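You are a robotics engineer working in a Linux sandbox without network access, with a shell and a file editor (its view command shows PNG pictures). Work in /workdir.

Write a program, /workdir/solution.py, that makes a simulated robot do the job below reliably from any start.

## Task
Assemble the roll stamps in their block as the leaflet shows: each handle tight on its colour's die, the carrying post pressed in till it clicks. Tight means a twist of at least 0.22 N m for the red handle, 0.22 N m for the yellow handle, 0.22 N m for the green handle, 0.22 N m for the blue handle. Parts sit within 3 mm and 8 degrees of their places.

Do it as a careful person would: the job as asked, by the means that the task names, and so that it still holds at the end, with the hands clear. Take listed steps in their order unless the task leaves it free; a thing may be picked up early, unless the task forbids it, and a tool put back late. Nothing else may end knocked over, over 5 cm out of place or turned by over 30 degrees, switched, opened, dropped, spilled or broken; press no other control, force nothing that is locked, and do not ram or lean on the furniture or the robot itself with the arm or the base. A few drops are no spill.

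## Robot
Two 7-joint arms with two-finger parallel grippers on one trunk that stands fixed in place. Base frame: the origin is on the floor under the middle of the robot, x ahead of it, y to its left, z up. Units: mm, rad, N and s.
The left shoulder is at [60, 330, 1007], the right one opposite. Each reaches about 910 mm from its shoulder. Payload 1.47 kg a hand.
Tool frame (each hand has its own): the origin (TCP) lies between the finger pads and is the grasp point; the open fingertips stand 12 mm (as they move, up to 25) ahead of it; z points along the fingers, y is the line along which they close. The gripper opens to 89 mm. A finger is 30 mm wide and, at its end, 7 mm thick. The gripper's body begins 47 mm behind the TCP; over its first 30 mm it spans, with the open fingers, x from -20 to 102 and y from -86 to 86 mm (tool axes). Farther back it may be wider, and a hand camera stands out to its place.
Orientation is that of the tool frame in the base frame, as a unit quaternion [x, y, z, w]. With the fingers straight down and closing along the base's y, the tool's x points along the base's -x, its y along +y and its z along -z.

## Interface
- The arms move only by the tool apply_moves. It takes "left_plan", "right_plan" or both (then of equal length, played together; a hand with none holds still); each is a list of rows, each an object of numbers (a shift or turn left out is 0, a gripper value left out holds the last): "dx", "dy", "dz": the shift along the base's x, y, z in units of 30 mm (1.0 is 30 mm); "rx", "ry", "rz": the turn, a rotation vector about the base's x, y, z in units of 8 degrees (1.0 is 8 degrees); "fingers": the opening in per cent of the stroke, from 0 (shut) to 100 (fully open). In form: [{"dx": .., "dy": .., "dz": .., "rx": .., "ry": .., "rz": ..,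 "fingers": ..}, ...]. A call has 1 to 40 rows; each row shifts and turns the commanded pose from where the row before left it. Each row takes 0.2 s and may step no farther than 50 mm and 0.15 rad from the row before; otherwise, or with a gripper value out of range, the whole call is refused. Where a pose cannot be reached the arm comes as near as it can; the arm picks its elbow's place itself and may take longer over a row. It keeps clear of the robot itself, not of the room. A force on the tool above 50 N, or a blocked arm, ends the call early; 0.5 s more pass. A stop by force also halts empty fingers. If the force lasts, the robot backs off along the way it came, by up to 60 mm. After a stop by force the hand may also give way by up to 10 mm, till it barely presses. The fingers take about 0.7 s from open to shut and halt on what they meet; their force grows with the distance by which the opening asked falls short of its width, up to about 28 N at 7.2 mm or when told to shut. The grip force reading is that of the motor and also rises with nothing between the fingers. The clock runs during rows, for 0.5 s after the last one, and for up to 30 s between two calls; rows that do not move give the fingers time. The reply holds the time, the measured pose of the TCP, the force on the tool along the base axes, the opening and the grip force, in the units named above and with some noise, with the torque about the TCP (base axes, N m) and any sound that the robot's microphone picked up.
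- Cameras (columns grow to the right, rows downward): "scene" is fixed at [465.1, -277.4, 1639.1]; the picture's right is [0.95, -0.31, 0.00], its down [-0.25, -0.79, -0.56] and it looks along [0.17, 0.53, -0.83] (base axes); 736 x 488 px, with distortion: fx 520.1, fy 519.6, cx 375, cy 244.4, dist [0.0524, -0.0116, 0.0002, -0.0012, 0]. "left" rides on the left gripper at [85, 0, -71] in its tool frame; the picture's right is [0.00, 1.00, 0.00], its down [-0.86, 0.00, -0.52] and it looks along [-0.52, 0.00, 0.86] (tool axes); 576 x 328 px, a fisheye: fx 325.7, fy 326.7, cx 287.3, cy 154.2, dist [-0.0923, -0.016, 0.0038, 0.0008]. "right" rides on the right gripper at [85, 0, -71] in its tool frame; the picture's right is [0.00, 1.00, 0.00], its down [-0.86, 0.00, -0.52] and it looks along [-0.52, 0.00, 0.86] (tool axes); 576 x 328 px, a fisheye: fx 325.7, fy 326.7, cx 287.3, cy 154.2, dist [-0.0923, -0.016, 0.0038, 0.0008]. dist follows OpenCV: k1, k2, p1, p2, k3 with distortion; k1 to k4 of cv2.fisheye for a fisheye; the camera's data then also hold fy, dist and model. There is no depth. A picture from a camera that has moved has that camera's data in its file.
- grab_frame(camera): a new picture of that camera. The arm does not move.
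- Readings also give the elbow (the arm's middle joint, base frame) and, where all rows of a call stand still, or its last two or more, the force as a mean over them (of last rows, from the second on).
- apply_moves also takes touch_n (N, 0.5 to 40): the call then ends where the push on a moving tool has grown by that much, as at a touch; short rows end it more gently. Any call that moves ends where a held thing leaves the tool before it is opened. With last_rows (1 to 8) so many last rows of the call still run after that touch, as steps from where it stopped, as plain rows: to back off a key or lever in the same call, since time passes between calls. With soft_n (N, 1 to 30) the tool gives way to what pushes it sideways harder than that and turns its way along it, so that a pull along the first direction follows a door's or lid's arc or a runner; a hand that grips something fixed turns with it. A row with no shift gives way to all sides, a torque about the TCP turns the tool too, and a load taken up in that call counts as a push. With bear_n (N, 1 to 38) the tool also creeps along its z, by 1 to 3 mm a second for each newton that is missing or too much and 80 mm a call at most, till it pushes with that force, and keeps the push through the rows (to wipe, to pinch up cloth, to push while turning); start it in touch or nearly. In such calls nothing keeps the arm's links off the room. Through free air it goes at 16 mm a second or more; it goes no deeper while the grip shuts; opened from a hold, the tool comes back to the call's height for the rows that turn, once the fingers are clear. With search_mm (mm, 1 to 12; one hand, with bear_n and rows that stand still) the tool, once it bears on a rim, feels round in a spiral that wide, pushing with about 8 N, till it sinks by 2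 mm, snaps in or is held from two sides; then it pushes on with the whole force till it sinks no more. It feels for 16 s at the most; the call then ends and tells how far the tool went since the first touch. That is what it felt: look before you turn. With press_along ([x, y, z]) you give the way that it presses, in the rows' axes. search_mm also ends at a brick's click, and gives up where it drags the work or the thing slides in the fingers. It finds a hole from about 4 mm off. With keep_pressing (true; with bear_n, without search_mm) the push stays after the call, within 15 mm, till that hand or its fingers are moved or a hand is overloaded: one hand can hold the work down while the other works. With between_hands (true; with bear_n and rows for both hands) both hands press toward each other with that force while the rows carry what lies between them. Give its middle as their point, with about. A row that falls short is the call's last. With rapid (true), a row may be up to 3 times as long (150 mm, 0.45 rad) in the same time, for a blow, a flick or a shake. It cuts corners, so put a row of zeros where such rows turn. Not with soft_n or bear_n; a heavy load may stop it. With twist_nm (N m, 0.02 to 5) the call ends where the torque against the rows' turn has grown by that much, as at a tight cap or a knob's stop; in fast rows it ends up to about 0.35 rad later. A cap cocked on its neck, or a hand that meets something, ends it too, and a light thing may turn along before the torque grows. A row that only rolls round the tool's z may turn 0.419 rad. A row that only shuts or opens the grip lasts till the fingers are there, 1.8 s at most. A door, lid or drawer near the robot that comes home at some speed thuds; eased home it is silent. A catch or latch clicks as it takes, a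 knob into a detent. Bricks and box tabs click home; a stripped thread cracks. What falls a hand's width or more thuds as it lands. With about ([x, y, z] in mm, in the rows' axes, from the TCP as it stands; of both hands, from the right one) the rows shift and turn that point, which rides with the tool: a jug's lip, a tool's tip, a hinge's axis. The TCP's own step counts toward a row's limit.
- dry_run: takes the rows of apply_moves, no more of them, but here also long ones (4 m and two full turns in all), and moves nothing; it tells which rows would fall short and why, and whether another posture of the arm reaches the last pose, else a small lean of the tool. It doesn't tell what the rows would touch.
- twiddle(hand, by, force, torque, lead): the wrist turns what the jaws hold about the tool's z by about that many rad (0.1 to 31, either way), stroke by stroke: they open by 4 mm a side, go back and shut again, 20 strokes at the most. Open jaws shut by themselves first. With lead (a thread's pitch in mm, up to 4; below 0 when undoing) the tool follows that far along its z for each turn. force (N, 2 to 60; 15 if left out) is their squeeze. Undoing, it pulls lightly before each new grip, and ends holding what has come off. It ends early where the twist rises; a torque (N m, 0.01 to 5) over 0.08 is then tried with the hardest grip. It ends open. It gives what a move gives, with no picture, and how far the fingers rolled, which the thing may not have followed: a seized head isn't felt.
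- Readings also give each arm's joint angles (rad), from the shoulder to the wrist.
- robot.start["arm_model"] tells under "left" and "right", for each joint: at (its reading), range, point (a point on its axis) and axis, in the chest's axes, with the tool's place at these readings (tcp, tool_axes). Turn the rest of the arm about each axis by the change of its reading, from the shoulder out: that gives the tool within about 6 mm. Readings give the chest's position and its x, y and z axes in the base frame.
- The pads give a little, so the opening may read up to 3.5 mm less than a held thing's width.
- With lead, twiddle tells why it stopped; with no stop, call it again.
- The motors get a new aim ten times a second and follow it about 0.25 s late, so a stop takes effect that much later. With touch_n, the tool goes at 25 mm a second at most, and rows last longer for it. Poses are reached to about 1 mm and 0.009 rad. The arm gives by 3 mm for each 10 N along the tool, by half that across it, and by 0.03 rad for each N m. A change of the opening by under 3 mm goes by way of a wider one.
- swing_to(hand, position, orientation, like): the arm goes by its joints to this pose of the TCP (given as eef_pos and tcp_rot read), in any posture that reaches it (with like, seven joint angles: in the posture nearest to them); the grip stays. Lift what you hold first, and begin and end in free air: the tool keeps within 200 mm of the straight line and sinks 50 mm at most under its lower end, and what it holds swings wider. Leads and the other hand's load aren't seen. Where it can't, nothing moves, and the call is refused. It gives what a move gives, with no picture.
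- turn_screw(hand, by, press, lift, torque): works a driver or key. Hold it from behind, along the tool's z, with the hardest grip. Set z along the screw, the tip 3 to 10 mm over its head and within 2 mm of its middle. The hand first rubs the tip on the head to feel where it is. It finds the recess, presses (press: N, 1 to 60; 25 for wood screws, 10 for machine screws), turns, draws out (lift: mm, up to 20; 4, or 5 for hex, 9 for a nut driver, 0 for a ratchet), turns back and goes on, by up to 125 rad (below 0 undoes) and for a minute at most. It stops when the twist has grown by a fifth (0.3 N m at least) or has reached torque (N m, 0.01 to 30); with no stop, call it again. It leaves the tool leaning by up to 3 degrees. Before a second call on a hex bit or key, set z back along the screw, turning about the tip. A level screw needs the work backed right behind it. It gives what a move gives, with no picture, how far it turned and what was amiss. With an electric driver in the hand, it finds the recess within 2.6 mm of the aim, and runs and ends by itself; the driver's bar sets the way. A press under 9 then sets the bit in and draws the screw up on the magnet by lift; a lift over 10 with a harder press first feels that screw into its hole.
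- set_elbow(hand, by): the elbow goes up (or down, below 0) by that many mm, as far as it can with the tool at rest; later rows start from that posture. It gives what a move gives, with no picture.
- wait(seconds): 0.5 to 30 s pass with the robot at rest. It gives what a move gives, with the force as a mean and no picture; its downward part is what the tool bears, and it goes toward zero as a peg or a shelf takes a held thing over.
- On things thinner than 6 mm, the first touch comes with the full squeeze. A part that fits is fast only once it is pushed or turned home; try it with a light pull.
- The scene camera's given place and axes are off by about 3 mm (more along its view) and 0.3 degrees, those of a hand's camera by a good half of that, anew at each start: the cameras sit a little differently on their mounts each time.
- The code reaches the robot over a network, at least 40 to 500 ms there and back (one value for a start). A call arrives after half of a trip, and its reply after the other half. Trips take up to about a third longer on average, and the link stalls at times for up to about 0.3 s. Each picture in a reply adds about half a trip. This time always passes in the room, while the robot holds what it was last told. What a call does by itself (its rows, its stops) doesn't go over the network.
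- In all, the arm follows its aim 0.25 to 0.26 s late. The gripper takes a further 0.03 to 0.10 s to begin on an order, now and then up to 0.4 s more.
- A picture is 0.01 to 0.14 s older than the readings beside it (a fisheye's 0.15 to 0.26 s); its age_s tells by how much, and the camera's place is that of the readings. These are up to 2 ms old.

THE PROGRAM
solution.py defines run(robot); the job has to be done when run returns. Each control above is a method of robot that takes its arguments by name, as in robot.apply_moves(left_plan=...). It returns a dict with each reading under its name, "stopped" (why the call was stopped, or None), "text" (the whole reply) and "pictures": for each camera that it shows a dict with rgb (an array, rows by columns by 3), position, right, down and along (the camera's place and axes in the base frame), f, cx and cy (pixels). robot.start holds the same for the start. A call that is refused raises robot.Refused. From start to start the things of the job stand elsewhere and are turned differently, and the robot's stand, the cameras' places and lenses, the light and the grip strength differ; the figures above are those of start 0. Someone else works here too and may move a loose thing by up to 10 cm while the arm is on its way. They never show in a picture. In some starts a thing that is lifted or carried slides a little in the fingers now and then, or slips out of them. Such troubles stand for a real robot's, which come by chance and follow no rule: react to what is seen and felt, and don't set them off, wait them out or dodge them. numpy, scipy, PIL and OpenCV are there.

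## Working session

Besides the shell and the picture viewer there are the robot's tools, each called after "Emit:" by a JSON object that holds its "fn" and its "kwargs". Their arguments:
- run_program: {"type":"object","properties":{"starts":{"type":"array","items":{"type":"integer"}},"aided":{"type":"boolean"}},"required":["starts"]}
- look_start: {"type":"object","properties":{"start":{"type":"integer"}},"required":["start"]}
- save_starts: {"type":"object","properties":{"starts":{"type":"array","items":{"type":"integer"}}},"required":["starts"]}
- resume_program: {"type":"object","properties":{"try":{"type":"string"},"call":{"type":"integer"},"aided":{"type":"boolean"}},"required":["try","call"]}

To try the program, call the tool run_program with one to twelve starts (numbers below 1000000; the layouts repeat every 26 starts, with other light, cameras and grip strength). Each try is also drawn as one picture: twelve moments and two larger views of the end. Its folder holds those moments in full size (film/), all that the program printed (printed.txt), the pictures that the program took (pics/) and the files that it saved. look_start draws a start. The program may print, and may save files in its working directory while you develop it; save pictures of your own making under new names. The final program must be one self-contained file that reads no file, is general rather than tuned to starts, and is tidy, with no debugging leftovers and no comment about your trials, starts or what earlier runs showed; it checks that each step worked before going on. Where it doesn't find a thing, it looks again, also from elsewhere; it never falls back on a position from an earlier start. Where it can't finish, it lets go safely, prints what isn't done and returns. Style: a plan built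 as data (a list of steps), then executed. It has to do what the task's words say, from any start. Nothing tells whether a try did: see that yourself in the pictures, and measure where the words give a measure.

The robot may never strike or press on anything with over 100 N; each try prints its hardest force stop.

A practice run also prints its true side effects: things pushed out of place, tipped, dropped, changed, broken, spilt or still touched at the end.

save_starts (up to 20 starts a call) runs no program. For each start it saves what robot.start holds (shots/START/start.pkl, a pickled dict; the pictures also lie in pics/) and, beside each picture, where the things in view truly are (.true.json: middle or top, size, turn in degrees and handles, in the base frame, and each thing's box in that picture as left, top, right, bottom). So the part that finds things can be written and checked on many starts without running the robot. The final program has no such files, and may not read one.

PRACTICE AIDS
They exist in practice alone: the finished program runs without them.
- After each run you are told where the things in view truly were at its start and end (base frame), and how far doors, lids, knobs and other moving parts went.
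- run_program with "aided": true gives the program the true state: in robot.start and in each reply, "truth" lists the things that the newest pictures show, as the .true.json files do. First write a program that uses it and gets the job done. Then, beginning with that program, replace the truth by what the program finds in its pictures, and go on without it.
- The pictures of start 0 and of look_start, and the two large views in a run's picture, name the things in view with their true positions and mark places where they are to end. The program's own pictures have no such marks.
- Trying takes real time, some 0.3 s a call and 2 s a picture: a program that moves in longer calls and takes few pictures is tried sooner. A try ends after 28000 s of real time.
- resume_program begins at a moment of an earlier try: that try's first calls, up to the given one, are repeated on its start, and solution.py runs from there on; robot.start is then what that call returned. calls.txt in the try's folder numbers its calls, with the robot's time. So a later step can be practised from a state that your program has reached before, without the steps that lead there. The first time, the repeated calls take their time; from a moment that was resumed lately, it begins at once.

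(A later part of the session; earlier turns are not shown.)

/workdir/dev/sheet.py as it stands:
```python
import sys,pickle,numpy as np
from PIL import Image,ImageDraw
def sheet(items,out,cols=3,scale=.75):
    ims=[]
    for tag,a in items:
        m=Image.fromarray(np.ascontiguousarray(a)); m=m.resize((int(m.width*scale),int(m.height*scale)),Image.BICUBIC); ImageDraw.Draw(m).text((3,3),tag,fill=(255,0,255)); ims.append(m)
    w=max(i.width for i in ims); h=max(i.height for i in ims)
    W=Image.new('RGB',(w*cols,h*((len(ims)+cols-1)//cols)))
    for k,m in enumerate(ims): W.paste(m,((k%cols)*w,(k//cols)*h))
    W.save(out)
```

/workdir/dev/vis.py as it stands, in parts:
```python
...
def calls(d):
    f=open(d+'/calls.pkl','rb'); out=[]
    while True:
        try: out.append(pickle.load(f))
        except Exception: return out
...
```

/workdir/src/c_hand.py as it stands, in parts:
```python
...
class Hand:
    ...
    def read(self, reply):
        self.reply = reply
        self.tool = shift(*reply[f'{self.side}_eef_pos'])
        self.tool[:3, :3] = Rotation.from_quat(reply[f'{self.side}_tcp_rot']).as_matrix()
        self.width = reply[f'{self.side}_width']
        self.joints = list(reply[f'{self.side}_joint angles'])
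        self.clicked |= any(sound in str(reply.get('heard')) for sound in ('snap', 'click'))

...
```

```bash
cd /workdir && sed -n 1,300p src/f_job.py
```

```text
# ---------------------------------------------------------------- the job

PARKED = {side: shift(500, 1.3 * shoulder[1], 1060) @ pointing(0, 0) for side, shoulder in SHOULDERS.items()}
SURVEY = [('right', 600, -80, 0, 32), ('right', 780, -60, 0, 42),      # hand, x, y, yaw, lean
          ('left', 600, 460, 0, 32), ('left', 790, 450, 0, 42), ('left', 790, 200, 0, 42), ('left', 610, 200, 0, 35)]
SECOND_SURVEY = [('left', 620, 90, -30, 25), ('left', 740, 260, -10, 30), ('left', 640, 350, 40, 20),
                 ('left', 740, 500, 20, 30), ('right', 720, -40, 25, 30), ('right', 620, -190, -20, 25)]
CALIBRATION = [([210], [130, 110, 90]), ([200], [70, 50]), ([290], [0]),        # distances, yaws to choose from
               ([170], [0]), ([200], [-70, -50]), ([210], [-130, -110, -90])]
CLOSE_LOOKS = [([200, 260, 320], yaws) for yaws in ([70, 55, 40], [0], [-70, -55, -40])]
TRAVEL_GAP, CARRY_GAP = 22.0, 16.0
CLIMB = 16.0        # how far a carried part may rise or sink from one pose to the next
PITCH, THREAD_LENGTH = 1.3, 5.0
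TRIES = 6
SNUG, TIGHT = 0.1, (0.30, 0.27, 0.245, 0.225)  # N m; the highest that the pads can pass on is used


def note(*words):
    pass


class Job:
    def __init__(self, robot):
        self.robot = robot
        self.hands = {side: Hand(robot, side) for side in SHOULDERS}
        self.parts = {part.name: part for part in make_parts()}
        self.block = self.leaflet = self.stand = None
        self.main = None            # the hand that works at the block
        self.busy = None            # the hand that is out over the table
        self.block_doubted = self.block_confirmed = False

    @property
    def loose(self):
        return [part for part in self.parts.values() if not part.seated]

    @property
    def seated(self):
        return [part for part in self.parts.values() if part.seated]

    def solids(self, parts):
        """(solid, pose) for the fixed things and for these parts, as far as they are known."""
        things = [(BLOCK, self.block), (LEAFLET, self.leaflet), (STAND, self.stand)]
        things += [(part.shape, part.pose) for part in parts]
        return [(solid, pose) for shape, pose in things if pose is not None for solid in shape.solids]

    def room(self, without=None):
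        return Room(self.solids(part for part in self.parts.values() if part is not without))

    def assembly(self):
        """The shape of the block with what is seated in it."""
        return Shape(BLOCK.solids + [solid.placed(inverse(self.block) @ part.pose)
                                     for part in self.seated for solid in part.shape.solids], marks=BLOCK.marks)

    # ------------------------------------------------------------ moving about

    def use(self, side):
        """The hand of that side, once the other one is out of its way."""
        if self.busy is not self.hands[side]:
            self.clear_hands()
        self.busy = self.hands[side]
        return self.busy

    def heights_needed(self, hand, goal, points, gap):
        """The direct way to the goal, and how high the tool must be along it to clear things by gap."""
        hand.right_wrist()
        room, way = self.room(without=hand.part), np.array([hand.aim, *route(hand.side, [hand.aim, goal], 12, 5)])
        return way, way[:, 2, 3] + gap - room.clearances(hand.side, way, points, room.wide)[0]

    def travel(self, hand, goal, opening=None):
        """Takes the empty hand to the goal, up and over whatever stands in the way."""
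        way, needed = self.heights_needed(hand, goal, gripper_points(hand.width, opening or hand.width), TRAVEL_GAP)
        via = [raised(pose, max(0, needed.max() - pose[2, 3])) for pose in (hand.aim, goal)]
        hand.go(goal, opening, via=via if np.any(needed > way[:, 2, 3]) else [])

    def carry(self, hand, goal):
        """Takes the held part to the goal slowly, and no higher than the things in its way demand."""
        points = np.vstack([gripper_points(hand.width), carried(hand.hold, hand.part.shape.skin)])
        way, needed = self.heights_needed(hand, goal, points, CARRY_GAP)
        needed[[0, -1]] = np.maximum(needed, way[:, 2, 3])[[0, -1]]
        heights = (needed - CLIMB * abs(np.arange(len(way)) - np.arange(len(way))[:, None])).max(1)
        hand.go(goal, step=22, via=[raised(pose, height - pose[2, 3]) for pose, height in zip(way, heights)])

    def look_from(self, side, tool):
        hand = self.use(side)
        self.travel(hand, tool, STROKE)
        return hand.look(close=False)

    # ------------------------------------------------------------ seeing where things are

    def find_block(self, views):
        rough = find_pattern(views, BLOCK_PATTERN, TABLE + BLOCK_TOP, np.arange(0, 180, 3))
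        poses = [rough, rough @ turn(Z, 180)]
        if self.block is not None:
            poses = [min(poses, key=lambda pose: angle(pose[:3, 0], self.block[:3, 0]))]
        shape = self.assembly()
        for view in views:
            view.known = []
        score, pose = max((best_match(views, shape, [pose], 8) for pose in poses), key=lambda result: result[0])
        note('block', score, pose)
        if score > DOUBTFUL:
            self.move_block(pose)
            self.block_confirmed, self.block_doubted = self.block_doubted, False
        return score > DOUBTFUL

    def find_leaflet(self, views):
        if self.leaflet is None:
            self.account_for(views)
            score, pose = best_match(views, LEAFLET, [find_pattern(views, LEAFLET_PATTERN, TABLE, span(50, 2.5))], 12)
            note('leaflet', score, pose)
            self.leaflet = pose if score > DOUBTFUL else None
        return self.leaflet is not None

    def move_block(self, pose):
        for part in self.seated:
            part.pose = pose @ inverse(self.block) @ part.pose
        self.block = pose

    def measure_block(self, view):
        """Measures the block anew from close by."""
        score, pose = match(view, self.assembly(), [self.block], 3)
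        note('measure block', score, inverse(self.block) @ pose)
        if score > DOUBTFUL:
            self.move_block(pose)
        elif not self.block_confirmed:
            self.block_doubted = True
            raise Trouble('the block is not where it was')

    def account_for(self, views, but=None):
        """Tells the views what in them is known already."""
        for view in views:
            view.known = self.solids(part for part in self.parts.values() if part.sure and part is not but)

    def explained(self, point, eye, gap):
        """Whether the point lies on or behind the leaflet or a part that has a pose."""
        things = [(LEAFLET, self.leaflet)] + [(part.shape, part.pose) for part in self.parts.values()]
        return any(np.linalg.norm(carried(pose, shape.skin) - point, axis=1).min() < gap
                   or not shape.unhidden(carried(inverse(pose), point[None]), carried(inverse(pose), eye))[0]
                   for shape, pose in things if pose is not None)

    def assign(self, views):
        """Gives each missing part the pose of its best sighting."""
        self.account_for(views)
        kinds = {part.shape: part for part in self.loose if part.pose is None}.values()
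        found = [sighting for view in views for sighting in sightings(view, kinds, self.block)]
        for score, shape, pose, eye in sorted(found, key=lambda sighting: -sighting[0]):
            part = next((part for part in self.loose if part.shape is shape and part.pose is None), None)
            if part and not self.explained(carried(pose, shape.middle), eye, 0.3 * np.ptp(shape.corners[:, 0]) + 6):
                part.pose, part.sure = pose, score > SURE and pose[2, 2] == 1 and part.last_seen is None
                if shape is POST and part.sure:
                    self.stand, part.pose = pose, raised(pose, STAND_FLOOR)
                note('assigned', part.name, score, pose)

    def locate(self, part, places):
        """Looks at one place after the other from several sides, till the part shows in whatever attitude."""
        part.sure = False
        for place in places:
            stations = {side: viewpoints(self.room(), side, place, CLOSE_LOOKS) for side in SHOULDERS}
            side = max(SHOULDERS, key=lambda side: (len(stations[side]), self.hands[side] is self.main))
            if not stations[side]:
                continue
            views = [self.look_from(side, tool) for tool in stations[side]]
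            self.account_for(views)
            score, pose = best_fit(views, part, place, self.block)
            note('locate', part.name, place, side, len(views), score, pose)
            if score > LIKELY:
                part.pose, part.sure = pose, True
                if part.last_seen is None or np.linalg.norm(part.middle - part.last_seen) > 8:
                    part.barred = set()
                if part.shape is POST and part.upright and abs(pose[2, 3] - TABLE - STAND_FLOOR) < 2:
                    self.stand = raised(pose, -STAND_FLOOR)
                seat = part.aligned(self.block @ part.seat, pose)
                x, y, z = (pose - seat)[:3, 3]
                if max(np.hypot(x, y), z) < 2.5 and angle(pose[:3, 0], seat[:3, 0]) + angle(pose[:3, 2], Z) < 8:
                    part.pose, part.seated = seat, True
                return
        part.pose = None

    def find_parts(self, views):
        """Finds the loose parts that are not known to be anywhere. Returns whether all were found."""
        for part in self.loose:
            self.account_for(views, but=part)
            if part.sure and not any(match(view, part.shape, [part.pose], 3)[0] > LIKELY
                                     for view in views if view.sees(part.middle[None])[0]):
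                part.lose()
        self.assign(views)
        for part in self.loose:
            if not part.sure:
                self.account_for(views)
                patches = [point for point in crossings(views, part.shape.colour)
                           if not self.explained(point, point + Z, 15)]
                places = [None if part.pose is None else part.middle, *patches[:2], part.last_seen]
                self.locate(part, [place for place in places if place is not None])
        return all(part.sure for part in self.loose)

    def close_look(self, hand, part):
        """A view from where the hand is, in which all but this part stands in the way."""
        return hand.look(self.solids(other for other in self.parts.values() if other is not part))

    def sight(self, view, part, reach):
        """Measures from close by where the part lies. Returns whether it shows."""
        poses = [turned(part.pose, Z, yaw, part.middle) for yaw in span(6 if part.upright else 12, 6)]
        score, seen = match(view, part.shape, poses, reach if part.upright else 8)
        note('sight', part.name, score, inverse(part.pose) @ part.aligned(seen, part.pose))
        if score > SHOWS:
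            part.pose = part.aligned(seen, part.pose)
        return score > SHOWS

    def check_hold(self, hand, view):
        """Measures how the part sits in the fingers. Returns whether it has slid."""
        shape, pose, hinge = hand.part.shape, hand.tool @ hand.seeming, hand.tool[:3, 1]
        middle, pads = carried(pose, shape.middle), carried(hand.tool, (fingertip(hand.width) - 8) * Z)
        end_on = shape is POST and hand.width > 40      # then only its foot tells how it is tilted
        tilt = np.r_[np.cross(hinge, middle - pads) * np.pi / 180, hinge]
        slides = np.array([np.r_[-Z, 0, 0, 0], np.r_[0.4 * np.cross(hinge, Z), 0, 0, 0] if end_on else tilt])
        tries = [twisted(pose, amounts @ slides, middle) for amounts in product(np.arange(-1, 9, 0.7), span(10, 1.5))]
        seen = max(tries, key=lambda pose: view.edge_scores(shape, pose, np.zeros((1, 3)))[0])
        seen = refine([view], shape, seen, slides)
        near_score, near = match(view, shape, [pose], 0.3, np.c_[hand.tool[:3, :2].T, np.zeros((2, 3))])
        score, before = view.score(shape, seen), max(view.score(shape, pose), near_score * (apart(near, pose) < 0.7))
        if max(score, before) < DOUBTFUL and hand.part.upright:
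            raise Trouble(f'the {hand.part.name} does not show in the fingers')
        note('hold', hand.part.name, before, score, inverse(pose) @ seen)
        seen = seen if score > max(before + 0.1, DOUBTFUL) else pose
        if end_on:
            seen = post_as_seen(view, seen)
            note('foot', inverse(pose) @ seen)
        slid = np.linalg.norm(carried(seen, shape.corners) - carried(pose, shape.corners), axis=1).max() > 1.5 + end_on
        if slid:
            hand.hold = inverse(hand.tool) @ seen @ inverse(hand.seeming) @ hand.hold
            hand.seeming = inverse(hand.tool) @ seen
        return slid

    def check_seated(self, hand, part):
        """Looks whether the part that was just let go sits in its place."""
        score, seen = match(self.close_look(hand, part), part.shape, [part.pose], 1.5)
        note('seated', part.name, score, inverse(part.pose) @ part.aligned(seen, part.pose))
        if score < SHOWS or apart(seen, part.pose) > 2.5:
            part.lose()
            raise Trouble(f'the {part.name} does not sit in its place')
        part.seated, self.block_confirmed = True, False

    # ------------------------------------------------------------ taking and putting

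    def pick(self, hand, part, transfer):
        """Comes down on the part, looking twice on the way, grips it and measures how it is held."""
        grasp = transfer.grasp
        part.pose = transfer.pick @ inverse(grasp.tool)
        try:
            self.travel(hand, raised(transfer.pick, HOVER), grasp.opening)
            if not self.sight(self.close_look(hand, part), part, 8):
                raise Trouble(f'the {part.name} is not where it was seen')
            hand.go(raised(part.pose @ grasp.tool, 24), step=15)
            self.sight(self.close_look(hand, part), part, 4)
            if hand.lower(part.pose @ grasp.tool, 6) > 2.5 and hand.reply['stopped']:
                raise Trouble(f'the fingers met something on their way to the {part.name}')
            hand.set_fingers(0)
            if abs(hand.width - grasp.width + 1) > 3.5:
                raise Trouble(f'the fingers did not get hold of the {part.name}')
        except Trouble:
            part.lose()
            part.barred.add((hand.side, grasp.key))
            hand.set_fingers(grasp.opening)
            raise
        view = self.close_look(hand, part)
        shows = self.sight(view, part, 4)
        seeming = refine([view], part.shape, part.pose, np.eye(6)[[0, 1, 2, 5]]) if shows else part.pose
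        hand.part, hand.hold, hand.seeming = part, inverse(hand.tool) @ part.pose, inverse(hand.tool) @ seeming
        note('picked', part.name, hand.width, hand.hold, inverse(hand.hold) @ hand.seeming)

    def release(self, hand, opening):
        hand.set_fingers(opening)
        hand.part = None
        hand.rise(45)

    def bring_over(self, hand, place, gap):
        """Carries the held part to gap above the place and makes sure how it is held. Returns the view."""
        room = self.room(without=hand.part)
        for first in (True, False, False):
            goal = place @ inverse(hand.hold)
            if np.isinf(room.costs(hand.side, goal[None], [hand.width, hand.width + 8], gap, -3.5, slack=1)[0]):
                raise Trouble(f'the {hand.part.name} sits badly in the fingers')
            if first and apart(hand.aim, goal) > gap + 6:
                self.carry(hand, raised(goal, gap + 10))
            hand.go(raised(goal, gap), step=10)
            view = hand.look()
            if not self.check_hold(hand, view):
                break
        view.blinds += [(solid, hand.tool @ hand.hold) for solid in hand.part.shape.solids]
        return view

    def put_down(self, hand, transfer):
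        part = hand.part
        self.bring_over(hand, transfer.place, 12)
        hand.lower(raised(transfer.place @ inverse(hand.hold), -10), 2.5)
        hand.set_fingers(hand.width + 6)
        part.pose, part.barred = transfer.place, set()
        self.release(hand, transfer.grasp.opening)
        if transfer.ending == 'tip':
            self.locate(part, [part.middle])
```

```bash
cd /workdir && sed -n 300,570p src/f_job.py
```

```text
    def drag(self, part, room):
        """Presses on a part that can't be grasped where it lies, and draws it over the table."""
        found = plan_drag(room, part)
        if found is None:
            part.lose()
            part.barred = set()
            raise Trouble(f'there is no way to take the {part.name}')
        side, tools = found
        note('drag', part.name, side, tools[0], tools[-1])
        hand = self.use(side)
        self.travel(hand, raised(tools[0], 25), 0)
        hand.set_fingers(0)
        hand.lower(raised(tools[0], -8), 3)
        hand.bear_down([raised(tool, hand.aim[2, 3] - tool[2, 3]) for tool in tools], 4)
        hand.rise(30)
        part.pose = tools[-1] @ inverse(tools[0]) @ part.pose
        self.locate(part, [part.middle])

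    def peck(self, hand, goal, depth):
        """Lifts the held part off the rim and tries the likeliest spots around, till it sinks."""
        spots = box(span(3, 0.3), span(3, 0.3), [0])
        chances = np.exp(-(spots ** 2).sum(1) / 3)
        for _ in range(10):
            landed = ((hand.tool - goal) @ hand.hold)[:3, 3] * [1, 1, 0]
            chances *= 1 - 0.9 * np.exp(-((spots - landed) ** 2).sum(1))
            aim = shift(*spots[chances.argmax()]) @ goal
            hand.follow([raised(hand.aim, 4), raised(aim, depth + 4), raised(aim, depth + 4)])
            if hand.lower(raised(aim, -2), 4) < depth + 0.5:
                return

    def insert(self, hand, part, place):
        """Lowers the held part into or onto its seat. Returns whether it sank in; it is still held."""
        for _ in range(4):
            view = self.bring_over(hand, part.aligned(self.block @ part.seat, place), part.depth + 7)
            self.measure_block(view)
            if part.shape is POST and hand.width > 40:
                hand.hold = hand.seeming = inverse(hand.tool) @ post_as_seen(view, hand.tool @ hand.hold)
            part.pose = part.aligned(self.block @ part.seat, place)
            goal = part.pose @ inverse(hand.hold)
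            hand.go(raised(goal, part.depth + 6), step=10)
            left = hand.lower(raised(goal, -2), 4) - 2
            note('lowered', part.name, left, hand.reply[hand.side + '_contact_force'], inverse(goal) @ hand.tool)
            if left > part.depth - 2:
                if part.shape is POST:
                    self.peck(hand, goal, part.depth)
                elif self.check_hold(hand, hand.look()):
                    continue
                else:
                    hand.bear_down([hand.aim] * 5, 8, search_mm=4)
            if 1.5 < hand.tool[2, 3] - goal[2, 3] < part.depth - 1:
                hand.lower(raised(goal, -3), 10)
            note('sunk', hand.tool[2, 3] - goal[2, 3], inverse(goal) @ hand.tool)
            if hand.tool[2, 3] - goal[2, 3] < part.guided:
                return True
        return False

    def fetch(self, part):
        """Takes the part up for its seat, by way of the table where one grasp won't do."""
        for _ in range(8):
            if part.pose is None:
                raise Trouble(f'the {part.name} was not found')
            room, seat = self.room(without=part), self.block @ part.seat
            transfer = (plan_transfer(room, part, seat, self.main.side, SPARE_OPENING)
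                        or plan_transfer(room, part, seat, self.main.side, TIGHT_OPENING))
            if transfer is None:
                self.drag(part, room)
                continue
            note('plan', part.name, transfer.side, transfer.grasp.key, transfer.ending, transfer.pick, transfer.place)
            hand = self.use(transfer.side)
            self.pick(hand, part, transfer)
            if transfer.ending == 'seat':
                return transfer.place
            self.put_down(hand, transfer)
        raise Trouble(f'the {part.name} could not be brought to the block')

    def put_aside(self, hand):
        """Sets the held part down on a free spot, tilted as it is now."""
        part, room = hand.part, self.room(without=hand.part)
        part.pose = hand.tool @ hand.hold
        places = np.array([part.resting(*spot, turn(Z, yaw) @ part.pose)
                           for spot, yaw in product(free_spots(room, part, 6), range(0, 360, 20))])
        costs = room.costs(hand.side, places @ inverse(hand.hold), [hand.width, hand.width + SPARE_OPENING], least=-2)
        part.pose = places[costs.argmin()]
        self.carry(hand, raised(part.pose @ inverse(hand.hold), 30))
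        hand.lower(raised(hand.aim, -42), 2.5)
        self.release(hand, hand.width + SPARE_OPENING)
        self.locate(part, [part.middle])

    # ------------------------------------------------------------ the steps

    def get_ready(self):
        for hand in self.hands.values():
            hand.swing(PARKED[hand.side])

    def survey(self):
        """Finds the block, the leaflet and the loose parts, from more places if need be."""
        views = []
        for stations in (SURVEY, SECOND_SURVEY):
            views += [self.look_from(side, shift(x, y, FREE_HEIGHT) @ pointing(yaw, lean))
                      for side, x, y, yaw, lean in stations]
            in_sight = self.find_block(views) and self.find_leaflet(views)
            if in_sight and self.find_parts(views):
                return
        if not in_sight:
            raise Trouble('the block or the leaflet was not found')

    def calibrate_camera(self):
        """Looks at the block from several sides to learn how the working hand's camera sits."""
        self.main = self.hands[min(SHOULDERS, key=lambda side: np.linalg.norm(self.block[:3, 3] - SHOULDERS[side]))]
        stations = viewpoints(self.room(), self.main.side, carried(self.block, BLOCK_TOP * Z), CALIBRATION)
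        if len(stations) < 3:
            raise Trouble('the block is out of reach')
        views = [self.look_from(self.main.side, tool) for tool in stations]
        block, correction = calibrate(views, best_match(views, BLOCK, [self.block], 10)[1])
        note('calibrated', len(views), [view.score(BLOCK, block) for view in views], block, correction)
        if min(view.score(BLOCK, block) for view in views) < LIKELY:
            self.block_doubted = True
            raise Trouble('the block could not be measured')
        self.block, self.main.mount = block, self.main.mount @ correction

    def place_part(self, name):
        part, hand = self.parts[name], self.main
        if part.seated:
            return
        place = self.fetch(part)
        hand.clicked = False
        if not self.insert(hand, part, place):
            raise Trouble(f'the {name} did not go into its seat')
        self.release(hand, hand.width + 12)
        self.check_seated(hand, part)

    def start_handle(self, name):
        """Sets the handle on its stud and turns it, pressing lightly, till the thread has taken."""
        part, hand = self.parts[name], self.main
        if part.seated:
            return
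        place = self.fetch(part)
        openings = [hand.width, hand.width + 12]
        start, length = longest_turn(self.room(without=part), hand.side, place, inverse(hand.hold), openings)
        spare = max(0, length - 140) / 2
        self.insert(hand, part, place @ turn(Z, start - spare))
        pose, yaws = hand.aim @ hand.hold, np.arange(0, length - 2 * spare + 1, 6)
        hand.bear_down([pose @ turn(Z, -yaw) @ inverse(hand.hold) for yaw in yaws], 5)
        note('started', length, inverse(part.pose) @ hand.tool @ hand.hold, hand.reply[hand.side + '_contact_force'])
        self.release(hand, hand.width + 12)
        self.check_seated(hand, part)

    def tighten_handle(self, name):
        """Turns the handle stroke by stroke till it is snug, then up to the twist asked for."""
        self.start_handle(name)     # does nothing, unless a mishap has taken the handle off its stud
        part, hand = self.parts[name], self.use(self.main.side)
        faces, opening = part.faces[0], part.faces[0].width + 11
        room, pose = self.room(without=part), raised(self.block @ part.seat, -THREAD_LENGTH / 2)
        tools = [grasp_at(faces, lean, fingertip(faces.width)) for lean in range(0, 46, 5)]
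        strokes = [(tool, *longest_turn(room, hand.side, raised(pose, -2), tool, [faces.width, opening]))
                   for tool in tools]
        tool, start, length = max(strokes, key=lambda stroke: min(stroke[2], 200) - angle(stroke[0][:3, 2], -Z))
        note('stroke', name, angle(tool[:3, 2], -Z), start, length)
        if length < 30:
            raise Trouble(f'there is no room to turn the {name}')

        def at(yaw, sunk=0.0):
            return raised(pose, -sunk) @ turn(Z, start - yaw) @ tool

        def stroke(most, step, twist):
            """One grip and turn, and back with open fingers. Returns whether the twist was reached."""
            hand.set_fingers(0)
            note('grip', hand.width, hand.reply[hand.side + '_contact_force'], hand.reply[f'{hand.side}_gripper_force'], inverse(hand.aim) @ hand.tool)
            if abs(hand.width - faces.width) > 4:
                self.release(hand, opening)
                part.lose()
                raise Trouble(f'the fingers did not get hold of the {name}')
            poses = [at(yaw, PITCH * yaw / 360) for yaw in np.arange(step, most + 1, step)]
            stopped = hand.follow(poses, twist_nm=twist)
            reached = (yaw_of(at(0)) - yaw_of(hand.tool) + 20) % 360 - 20
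            note('turned', reached, twist, stopped and stopped[:60], hand.reply[hand.side + '_contact_force'], hand.reply[hand.side + '_ft_torque'])
            hand.set_fingers(opening)
            hand.follow([at(yaw) for yaw in np.linspace(reached, 0, 2 + int(abs(reached) / 8))])
            return bool(stopped)

        self.travel(hand, raised(at(0), 45), opening)
        hand.go(at(0), step=10)
        snug = any(stroke(length, 8, SNUG) for _ in range(int(2 * 360 * THREAD_LENGTH / PITCH / length)))
        tight = snug and any(stroke(min(length, 44), 2, twist) for twist in TIGHT)
        hand.rise(45)
        if not tight:
            part.lose()
            raise Trouble(f'the {name} did not come tight')
        part.pose = raised(self.block @ part.seat, -THREAD_LENGTH)

    def press_post(self, name):
        """Presses on the post's bar with the shut fingers, unless it has clicked already."""
        part, hand = self.parts[name], self.use(self.main.side)
        if not hand.clicked:
            top = carried(part.pose, part.shape.corners[:, 2].max() * Z)
            tools = np.array([shift(*top) @ pointing(heading(part.pose[:3, 0]) + yaw, lean) @ shift(z=-fingertip(0))
                              for yaw, lean in product(range(0, 360, 90), range(0, 21, 5))])
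            tool = tools[self.room(without=part).costs(hand.side, tools, [0], 25).argmin()]
            self.travel(hand, raised(tool, 25), 0)
            hand.set_fingers(0)
            hand.lower(raised(tool, -3), 4)
            hand.bear_down([hand.aim] * 12, 20)
            note('pressed', hand.clicked, inverse(tool) @ hand.tool)
            hand.rise(30)
        if not hand.clicked:
            raise Trouble('the post did not click')

    def clear_hands(self):
        hand = self.busy
        if hand:
            self.travel(hand, PARKED[hand.side])
            hand.swing(PARKED[hand.side])
            self.busy = None

    # ------------------------------------------------------------ when a step goes wrong

    def free_hand(self, trouble):
        """Lifts the working hand clear and sets down what it still holds."""
        hand = self.busy
        if hand:
            hand.relax()
            if hand.part and (isinstance(trouble, Slip) or hand.width < 2):
                hand.part.pose = hand.part.resting(*hand.tool[:2, 3], TABLE)
                hand.part.lose()
                hand.part = None
            hand.rise(40)
            if hand.part:
                self.put_aside(hand)

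    def attempt(self, action, *arguments):
        """Does a step, looking around anew after a mishap. Returns the trouble that it could not get past."""
        trouble = None
        for _ in range(TRIES):
            try:
                note('STEP', action, *arguments)
                if trouble:
                    self.free_hand(trouble)
                    if self.main and (self.block_doubted or not all(part.sure for part in self.loose)):
                        self.survey()
                getattr(self, action)(*arguments)
                return None
            except (Trouble, self.robot.Refused) as error:
                note('TROUBLE', error)
                trouble = error
        return trouble

    def give_up(self, trouble):
        with suppress(Trouble, self.robot.Refused):
            self.free_hand(trouble)
        with suppress(Trouble, self.robot.Refused):
            self.clear_hands()


PLAN = ([('get_ready',), ('survey',), ('calibrate_camera',)]
        + [('place_part', f'{colour} die') for colour in COLOURS]
        + [('place_part', f'{colour} ferrule') for colour in COLOURS]
        + [(action, f'{colour} handle') for colour in COLOURS for action in ('start_handle', 'tighten_handle')]
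        + [('place_part', 'post'), ('press_post', 'post'), ('clear_hands',)])


def run(robot):
    job = Job(robot)
    for number, step in enumerate(PLAN):
        trouble = job.attempt(*step)
        if trouble:
            job.give_up(trouble)
            undone = dict.fromkeys(name for _, *names in PLAN[number:] for name in names)
            print(f'Stopped, as {trouble}. Not fitted: {", ".join(undone) or "nothing"}.')
            return
    print('All four stamps are assembled and the post has clicked.')
```

```bash
cd /workdir && cat dev/show.py && cat dev/debug.py && grep -n "green handle\|TROUBLE\|drag" runs/021_start109/log.txt | cut -c1-260 | head -60
```

```text
exec(open('/workdir/dev/vis.py').read())
# show.py run p1 p2 ...  : pictures (numbered as in the log) with the believed poses before the picture was used
d=sys.argv[1]; want=[int(a) for a in sys.argv[2:] if a[0]!='-']; zoom=2 if '-z' in sys.argv else 1
pics=[(n,rep,e) for n,name,kw,rep,e in calls(d) if name=='grab_frame']
P={p.name:p for p in make_parts()}; ims=[]
for k in want:
    n,rep,e=pics[k-1]; v=view_of(e)
    items=[(BLOCK,e['block'])] if e['block'] is not None else []
    for name,(pose,seated) in e['parts'].items():
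        if name==e.get('held'): items.append((P[name].shape,e['tool']@e['hold']))
        elif pose is not None: items.append((P[name].shape,pose))
    im=draw(v,[] if '-n' in sys.argv else [(s,p) for s,p in items if len(v.outline(s,p)[0])],zoom)
    cv2.putText(im,'p%d'%k,(3,14),0,.5,(255,0,255)); ims.append(im)
    if '-t' in sys.argv:
        print('p%d'%k,e.get('held'),e.get('held') and carried(e['tool']@e['hold'],np.array([0,0,np.ptp(P[e['held']].shape.corners[:,2])/2])).round(1))
        for t in rep.get('truth',[]):
            if e.get('held') and e['held'].split()[-1] in t['name'] and 'centre' in t and np.linalg.norm(np.array(t['centre'])-e['tool'][:3,3])<70: print('   ',{k:v for k,v in t.items() if k not in('box','size')})
c=2 if zoom==2 or len(ims)<=4 else 3
while len(ims)%c and len(ims)>1: ims.append(ims[0]*0)
cv2.imwrite('/workdir/pics/show.png',np.vstack([np.hstack(ims[i:i+c]) for i in range(0,len(ims),c)])[...,::-1])


# ---- practice only: log to files
import pickle as _pk, time as _time, traceback as _tb
_log = open('log.txt', 'w'); _state = dict(n=0, clock=0, pics=0, job=None); _run = run; _Job = Job
def _fmt(w):
    if isinstance(w, np.ndarray) and w.shape == (4, 4):
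        return '<%s|%s>' % (' '.join('%.1f' % v for v in w[:3, 3]), ' '.join('%.1f' % v for v in np.degrees(Rotation.from_matrix(w[:3, :3]).as_rotvec())))
    if isinstance(w, (np.ndarray, list, tuple)): return '[' + ' '.join(_fmt(v) for v in w) + ']'
    return '%.2f' % w if isinstance(w, (float, np.floating)) else str(w)
def note(*words):
    _log.write('%d %.0fs p%d ' % (_state['n'], _state['clock'], _state['pics']) + ' '.join(map(_fmt, words)) + '\n'); _log.flush()
class Job(_Job):
    def __init__(self, robot):
        super().__init__(robot); _state['job'] = self
class _Spy:
    def __init__(s, r): s.r = r; s.start = r.start; s.Refused = r.Refused; s.f = open('calls.pkl', 'wb'); s.last = r.start
    def __getattr__(s, name):
        def call(**kw):
            _state['n'] += 1
            rep = getattr(s.r, name)(**kw); job = _state['job']
            if 'clock' in rep: _state['clock'] = rep['clock']
            rec = {k: v for k, v in rep.items() if k != 'pictures'}
            extra = {}
            if name == 'grab_frame':
                _state['pics'] += 1; pic = dict(list(rep['pictures'].values())[0]); pic['rgb'] = cv2.imencode('.png', np.ascontiguousarray(pic['rgb']))[1]
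                h = job.hands.get(kw['camera'])
                extra = dict(pic=pic, block=job.block, leaflet=job.leaflet, parts={n: (p.pose, p.seated) for n, p in job.parts.items()})
                if h: extra.update(tool=h.tool, width=h.width, mount=h.mount, held=h.part and h.part.name, hold=h.hold, aim=h.aim, seeming=h.seeming)
            elif rep.get('heard') or (rep.get('stopped') and 'touch_n' not in kw and 'twist_nm' not in kw) or 'out of reach' in rep['text']:
                note('   reply', rep.get('heard'), rep.get('stopped'), 'OUT OF REACH' * ('out of reach' in rep['text']))
            _pk.dump((_state['n'], name, kw, rec, extra), s.f); s.f.flush()
            return rep
        return call
def run(robot):
    t0 = _time.process_time()
    try: _run(_Spy(robot))
    except Exception: note('CRASH', _tb.format_exc()); print(_tb.format_exc()[-400:])
    note('END cpu', _time.process_time() - t0)
14:16 28s p6 assigned green handle 0.75 <706.2 -22.1 740.0|0.0 0.0 -0.4>
168:261 589s p67 STEP start_handle green handle
169:261 589s p67 plan green handle left [0 34 15] seat <703.5 -20.5 799.0|168.6 -45.7 22.2> <729.3 142.1 799.0|-0.0 -0.0 -9.9>
170:263 596s p68 sight green handle 0.12 <-3.8 -5.6 0.0|-0.0 -0.0 -0.0>
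171:264 597s p68 TROUBLE the green handle is not where it was seen
172:264 597s p68 STEP start_handle green handle
174:282 626s p74 assigned green handle 0.76 <646.0 -14.9 740.0|0.0 0.0 -0.2>
175:288 638s p77 locate green handle [645.98 -14.92 790.65] left 3 0.81 <637.6 -3.3 744.1|8.6 12.3 -3.7>
176:288 638s p77 plan green handle left [0 34 15] seat <647.2 -10.7 801.9|-171.5 52.1 -0.4> <727.5 141.4 799.0|0.0 -0.0 -9.8>
177:290 648s p78 sight green handle 0.79 <1.1 -0.4 0.3|-0.3 0.0 -0.0>
178:292 649s p79 sight green handle 0.69 <-0.2 0.5 -0.0|0.2 -0.0 0.0>
179:295 654s p80 sight green handle 0.56 <-0.5 0.3 -0.1|1.1 -0.1 0.0>
180:295 654s p80 picked green handle 33.60 <-13.8 -0.8 58.6|-177.5 -0.7 -23.4> <-0.9 0.4 -1.7|0.4 -0.1 -1.6>
181:298 660s p81 hold green handle 0.59 0.63 <5.5 0.2 0.5|0.2 -6.9 0.2>
183:300 664s p81 lowered green handle 7.73 [1.30 0.80 1.10] <1.7 0.8 -7.5|-0.1 0.1 0.1>
184:301 664s p82 hold green handle 0.57 0.62 <7.9 0.3 1.1|0.3 -9.9 0.3>
188:308 679s p83 seated green handle 0.16 <-1.4 -1.0 0.0|0.0 0.0 0.0>
189:308 679s p83 TROUBLE the green handle does not sit in its place
190:308 679s p83 STEP start_handle green handle
192:326 708s p89 assigned green handle 0.73 <840.7 197.1 752.8|-69.2 62.0 76.8>
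193:332 720s p92 locate green handle [835.17 247.22 758.11] left 3 0.79 <837.4 196.4 752.8|-67.9 62.8 75.4>
194:332 720s p92 drag green handle left <834.7 245.7 803.3|174.2 -9.5 38.6> <824.2 380.3 803.3|174.2 -9.5 38.6>
195:344 755s p95 locate green handle [823.09 381.23 758.11] left 3 0.57 <837.2 264.3 796.6|113.4 110.1 -28.3>
196:344 755s p95 drag green handle left <841.9 252.5 830.9|174.3 -8.6 38.6> <799.4 380.7 830.9|174.3 -8.6 38.6>
197:356 790s p98 locate green handle [794.03 368.66 751.87] left 3 0.61 <839.3 191.4 752.8|-66.8 63.6 74.2>
198:356 790s p98 drag green handle left <837.9 240.8 803.3|174.1 -9.9 38.6> <831.3 375.7 803.3|174.1 -9.9 38.6>
199:368 824s p101 locate green handle [830.20 376.57 758.11] left 3 0.59 <839.2 189.2 752.8|-66.9 63.5 74.3>
200:368 824s p101 drag green handle left <837.7 238.6 803.3|174.0 -10.2 38.6> <830.6 373.4 803.3|174.0 -10.2 38.6>
201:380 856s p104 locate green handle [829.48 374.36 758.11] left 3 0.54 <838.6 170.7 752.8|-66.8 63.6 74.1>
202:380 856s p104 drag green handle left <837.3 220.0 803.3|173.6 -12.2 38.5> <830.7 354.8 803.3|173.6 -12.2 38.5>
203:392 888s p107 locate green handle [829.62 355.84 758.11] left 3 0.57 <837.8 169.6 752.8|-64.8 64.8 72.0>
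204:392 888s p107 drag green handle left <838.9 219.1 803.3|173.6 -12.3 38.5> <838.9 354.1 803.3|173.6 -12.3 38.5>
205:404 921s p110 locate green handle [837.80 355.00 758.11] left 3 0.55 <831.7 157.4 752.8|-63.4 65.8 70.4>
206:404 921s p110 plan green handle left [0 60 45] rest <832.1 185.0 777.1|-168.7 5.5 -45.4> <605.0 79.6 752.8|-79.3 32.9 36.5>
207:406 937s p111 sight green handle 0.78 <-2.7 0.9 1.6|0.3 1.2 0.0>
208:408 939s p112 sight green handle 0.82 <0.1 -0.1 -0.5|0.0 0.1 -0.0>
209:411 944s p113 sight green handle 0.79 <-0.3 0.2 1.0|-0.2 -0.7 0.0>
210:411 944s p113 picked green handle 59.80 <-9.8 29.9 19.8|85.2 -35.8 34.5> <-0.1 -2.8 -0.1|0.2 0.7 -0.1>
211:414 951s p114 hold green handle 0.79 0.78 <-0.1 0.8 -0.2|0.0 0.0 8.1>
212:418 957s p114 plan green handle left [0 34 -30] rest <605.0 142.0 769.1|94.8 -94.8 48.3> <605.0 130.0 740.0|0.0 0.0 -90.0>
213:420 966s p115 sight green handle 0.78 <-0.2 -0.2 1.6|-0.8 0.0 0.0>
214:422 968s p116 sight green handle 0.81 <0.0 0.5 -0.4|0.1 -0.0 -0.0>
215:425 972s p117 sight green handle 0.75 <0.1 -0.0 -0.6|-0.0 0.0 0.0>
216:425 972s p117 picked green handle 33.20 <23.0 0.2 60.9|-173.9 -0.2 46.2> <1.0 -0.0 0.5|0.0 -0.0 0.0>
217:428 978s p118 hold green handle 0.79 0.73 <-3.2 -0.0 0.7|-0.0 3.7 -0.0>
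218:432 984s p118 TROUBLE the green handle could not be brought to the block
219:432 984s p118 STEP start_handle green handle
220:434 986s p118 plan green handle left [0 34 10] seat <602.9 130.6 799.2|176.5 -23.2 15.4> <729.5 141.8 799.0|-0.0 -0.0 -9.8>
221:436 991s p119 sight green handle 0.80 <-1.3 -0.4 0.0|0.0 0.0 0.0>
222:438 993s p120 sight green handle 0.76 <0.9 0.1 0.0|-0.0 -0.0 0.0>
223:441 997s p121 sight green handle 0.59 <-0.1 0.1 0.0|-0.0 -0.0 -0.0>
224:441 997s p121 picked green handle 33.60 <-8.7 0.3 59.6|179.1 0.0 15.7> <1.8 -0.0 4.0|-0.0 -0.0 -2.1>
225:444 1002s p122 hold green handle 0.76 0.76 <-0.2 -0.0 0.1|-0.0 0.2 0.0>
227:446 1006s p122 lowered green handle 3.80 [-0.40 0.20 0.50] <1.7 -0.3 -3.6|0.2 -0.1 -0.1>
228:447 1006s p123 hold green handle 0.75 0.75 <-0.2 -0.0 0.2|-0.0 0.3 0.0>
231:454 1033s p124 seated green handle 0.77 <0.4 0.4 0.0|0.0 0.0 0.0>
232:454 1033s p124 STEP tighten_handle green handle
233:454 1033s p124 stroke green handle 0.00 204.14 270.00
```

```bash
cd /workdir && cat dev/vis.py | head -60; cat > /tmp/q.py <<'E'
exec(open('/workdir/dev/vis.py').read())
d='runs/021_start109'
k=0
for n,name,kw,rep,e in calls(d):
    if name=='grab_frame':
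        k+=1
        if 66<=k<=113:
            for t in rep.get('truth',[]):
                if 'green' in t['name'] and 'handle' in t['name']: print(k,n,{a:b for a,b in t.items() if a not in('box','size','name')})
E
python3 /tmp/q.py | cut -c1-200; python3 dev/show.py runs/021_start109 75 76 77 80 81 82 83 92 95
```

```text
import sys,pickle,time,json,glob; sys.path.insert(0,'/workdir/dev')
from sheet import sheet
from cam0 import load
for _f in sorted(glob.glob('/workdir/src/*.py')): exec(compile(open(_f).read(),_f,'exec'))
def shape_of(n):
    c=n.split()[0]
    return BLOCK if 'block' in n else DIES[c] if n.endswith('die') else HANDLES[c] if n.endswith('handle') else FERRULE if n=='ferrule' else POST if 'post' in n else None
def draw(view,items,zoom=1,col=(255,0,255),img=None):
    im=cv2.resize((view.rgb if img is None else img).clip(0,255).astype(np.uint8),None,fx=zoom,fy=zoom,interpolation=cv2.INTER_CUBIC)
    for sh,pose in items:
        for u,v in view.project(view.outline(sh,pose)[0]): cv2.circle(im,(int(round((u+.5)*zoom-.5)),int(round((v+.5)*zoom-.5))),1 if zoom>2 else 0,col,-1)
    return im
def crop(view,sh,pose,zoom=4,r=None,size=300):
    c=view.project(carried(pose,sh.corners)); m=(c.min(0)+c.max(0))/2; r=r or np.ptp(c,axis=0).max()*.65; zoom=max(1,int(round(size/2/r)))
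    im=draw(view,[(sh,pose)],zoom); a=cv2.getRectSubPix(im,(int(2*r*zoom),)*2,tuple(float(x) for x in np.round(m*zoom))); return cv2.resize(a,(size,size),interpolation=cv2.INTER_AREA)
def masks(view):
    im=np.zeros(view.rgb.shape,np.uint8)+90
    for k,c in dict(dark=(0,0,0),white=(255,255,255),brown=(140,70,30),red=(255,0,0),yellow=(255,230,0),green=(0,200,0),blue=(0,60,255)).items(): im[view.colours[k]]=c
    return im
def tool_of(rd,h):
    T=shift(*rd[h+'_eef_pos']); T[:3,:3]=Rotation.from_quat(rd[h+'_tcp_rot']).as_matrix(); return T
def calls(d):
    f=open(d+'/calls.pkl','rb'); out=[]
    while True:
        try: out.append(pickle.load(f))
        except Exception: return out
def view_of(e,blinds=(),mount=None,close=False):
    pic=dict(e['pic']); pic['rgb']=cv2.imdecode(pic['rgb'],1)
    return View(pic,e['tool']@(e['mount'] if mount is None else mount),[*(finger_blinds(e['tool'],e['width']) if 'tool' in e else []),*blinds],close)
def fmt(w): return '<%s|%s>'%(' '.join('%.1f'%v for v in w[:3,3]),' '.join('%.1f'%v for v in np.degrees(Rotation.from_matrix(w[:3,:3]).as_rotvec())))
np.set_printoptions(suppress=True,linewidth=200)
66 227 {'centre': [704.0, -24.0, 770.0], 'yaw': 3.0, 'tilt': 0, 'foot_top_z': [740.0, 800.0]}
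67 234 {'centre': [704.0, -24.0, 770.0], 'yaw': 3.0, 'tilt': 0, 'foot_top_z': [740.0, 800.0]}
68 263 {'centre': [648.0, -11.0, 770.0], 'yaw': 6.0, 'tilt': 0, 'foot_top_z': [740.0, 800.0]}
69 270 {'centre': [648.0, -11.0, 770.0], 'yaw': 6.0, 'tilt': 0, 'foot_top_z': [740.0, 800.0]}
70 272 {'centre': [648.0, -11.0, 770.0], 'yaw': 6.0, 'tilt': 0, 'foot_top_z': [740.0, 800.0]}
71 276 {'centre': [648.0, -11.0, 770.0], 'yaw': 6.0, 'tilt': 0, 'foot_top_z': [740.0, 800.0]}
72 278 {'centre': [648.0, -11.0, 770.0], 'yaw': 6.0, 'tilt': 0, 'foot_top_z': [740.0, 800.0]}
73 280 {'centre': [648.0, -11.0, 770.0], 'yaw': 6.0, 'tilt': 0, 'foot_top_z': [740.0, 800.0]}
74 282 {'centre': [648.0, -11.0, 770.0], 'yaw': 6.0, 'tilt': 0, 'foot_top_z': [740.0, 800.0]}
75 284 {'centre': [648.0, -11.0, 770.0], 'yaw': 6.0, 'tilt': 0, 'foot_top_z': [740.0, 800.0]}
76 286 {'centre': [648.0, -11.0, 770.0], 'yaw': 6.0, 'tilt': 0, 'foot_top_z': [740.0, 800.0]}
77 288 {'centre': [648.0, -11.0, 770.0], 'yaw': 6.0, 'tilt': 0, 'foot_top_z': [740.0, 800.0]}
78 290 {'centre': [648.0, -11.0, 770.0], 'yaw': 6.0, 'tilt': 0, 'foot_top_z': [740.0, 800.0]}
79 292 {'centre': [648.0, -11.0, 770.0], 'yaw': 6.0, 'tilt': 0, 'foot_top_z': [740.0, 800.0]}
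80 295 {'centre': [648.0, -11.0, 770.0], 'yaw': 6.0, 'tilt': 0, 'foot_top_z': [740.0, 800.0]}
81 298 {'centre': [730.0, 146.0, 839.0], 'yaw': 100.0, 'tilt': 15, 'foot_top_z': [803.0, 874.0]}
82 301 {'centre': [732.0, 146.0, 835.0], 'yaw': 100.0, 'tilt': 15, 'foot_top_z': [800.0, 870.0]}
83 308 {'centre': [835.0, 226.0, 756.0], 'yaw': 7.0, 'tilt': 84, 'foot_top_z': [731.0, 781.0]}
84 314 {'centre': [835.0, 226.0, 756.0], 'yaw': 7.0, 'tilt': 84, 'foot_top_z': [731.0, 781.0]}
85 316 {'centre': [835.0, 226.0, 756.0], 'yaw': 7.0, 'tilt': 84, 'foot_top_z': [731.0, 781.0]}
86 320 {'centre': [835.0, 226.0, 756.0], 'yaw': 7.0, 'tilt': 84, 'foot_top_z': [731.0, 781.0]}
87 322 {'centre': [835.0, 226.0, 756.0], 'yaw': 7.0, 'tilt': 84, 'foot_top_z': [731.0, 781.0]}
88 324 {'centre': [835.0, 226.0, 756.0], 'yaw': 7.0, 'tilt': 84, 'foot_top_z': [731.0, 781.0]}
89 326 {'centre': [835.0, 226.0, 756.0], 'yaw': 7.0, 'tilt': 84, 'foot_top_z': [731.0, 781.0]}
90 328 {'centre': [835.0, 226.0, 756.0], 'yaw': 7.0, 'tilt': 84, 'foot_top_z': [731.0, 781.0]}
91 330 {'centre': [835.0, 226.0, 756.0], 'yaw': 7.0, 'tilt': 84, 'foot_top_z': [731.0, 781.0]}
92 332 {'centre': [835.0, 226.0, 756.0], 'yaw': 7.0, 'tilt': 84, 'foot_top_z': [731.0, 781.0]}
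93 340 {'centre': [837.0, 224.0, 756.0], 'yaw': 6.0, 'tilt': 84, 'foot_top_z': [730.0, 781.0]}
94 342 {'centre': [837.0, 224.0, 756.0], 'yaw': 6.0, 'tilt': 84, 'foot_top_z': [730.0, 781.0]}
95 344 {'centre': [837.0, 224.0, 756.0], 'yaw': 6.0, 'tilt': 84, 'foot_top_z': [730.0, 781.0]}
96 352 {'centre': [837.0, 224.0, 756.0], 'yaw': 6.0, 'tilt': 84, 'foot_top_z': [730.0, 781.0]}
97 354 {'centre': [837.0, 224.0, 756.0], 'yaw': 6.0, 'tilt': 84, 'foot_top_z': [730.0, 781.0]}
98 356 {'centre': [837.0, 224.0, 756.0], 'yaw': 6.0, 'tilt': 84, 'foot_top_z': [730.0, 781.0]}
99 364 {'centre': [836.0, 220.0, 755.0], 'yaw': 5.0, 'tilt': 84, 'foot_top_z': [730.0, 781.0]}
100 366 {'centre': [836.0, 220.0, 755.0], 'yaw': 5.0, 'tilt': 84, 'foot_top_z': [730.0, 781.0]}
101 368 {'centre': [836.0, 220.0, 755.0], 'yaw': 5.0, 'tilt': 84, 'foot_top_z': [730.0, 781.0]}
102 376 {'centre': [837.0, 203.0, 756.0], 'yaw': 5.0, 'tilt': 84, 'foot_top_z': [730.0, 781.0]}
103 378 {'centre': [837.0, 203.0, 756.0], 'yaw': 5.0, 'tilt': 84, 'foot_top_z': [730.0, 781.0]}
104 380 {'centre': [837.0, 203.0, 756.0], 'yaw': 5.0, 'tilt': 84, 'foot_top_z': [730.0, 781.0]}
105 388 {'centre': [836.0, 201.0, 756.0], 'yaw': 0.0, 'tilt': 84, 'foot_top_z': [730.0, 781.0]}
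106 390 {'centre': [836.0, 201.0, 756.0], 'yaw': 0.0, 'tilt': 84, 'foot_top_z': [730.0, 781.0]}
107 392 {'centre': [836.0, 201.0, 756.0], 'yaw': 0.0, 'tilt': 84, 'foot_top_z': [730.0, 781.0]}
108 400 {'centre': [832.0, 189.0, 756.0], 'yaw': -2.0, 'tilt': 84, 'foot_top_z': [732.0, 779.0]}
109 402 {'centre': [832.0, 189.0, 756.0], 'yaw': -2.0, 'tilt': 84, 'foot_top_z': [732.0, 779.0]}
110 404 {'centre': [832.0, 189.0, 756.0], 'yaw': -2.0, 'tilt': 84, 'foot_top_z': [732.0, 779.0]}
111 406 {'centre': [832.0, 189.0, 756.0], 'yaw': -2.0, 'tilt': 84, 'foot_top_z': [732.0, 779.0]}
112 408 {'centre': [832.0, 189.0, 756.0], 'yaw': -2.0, 'tilt': 84, 'foot_top_z': [732.0, 779.0]}
113 411 {'centre': [832.0, 189.0, 756.0], 'yaw': -2.0, 'tilt': 84, 'foot_top_z': [732.0, 779.0]}
```

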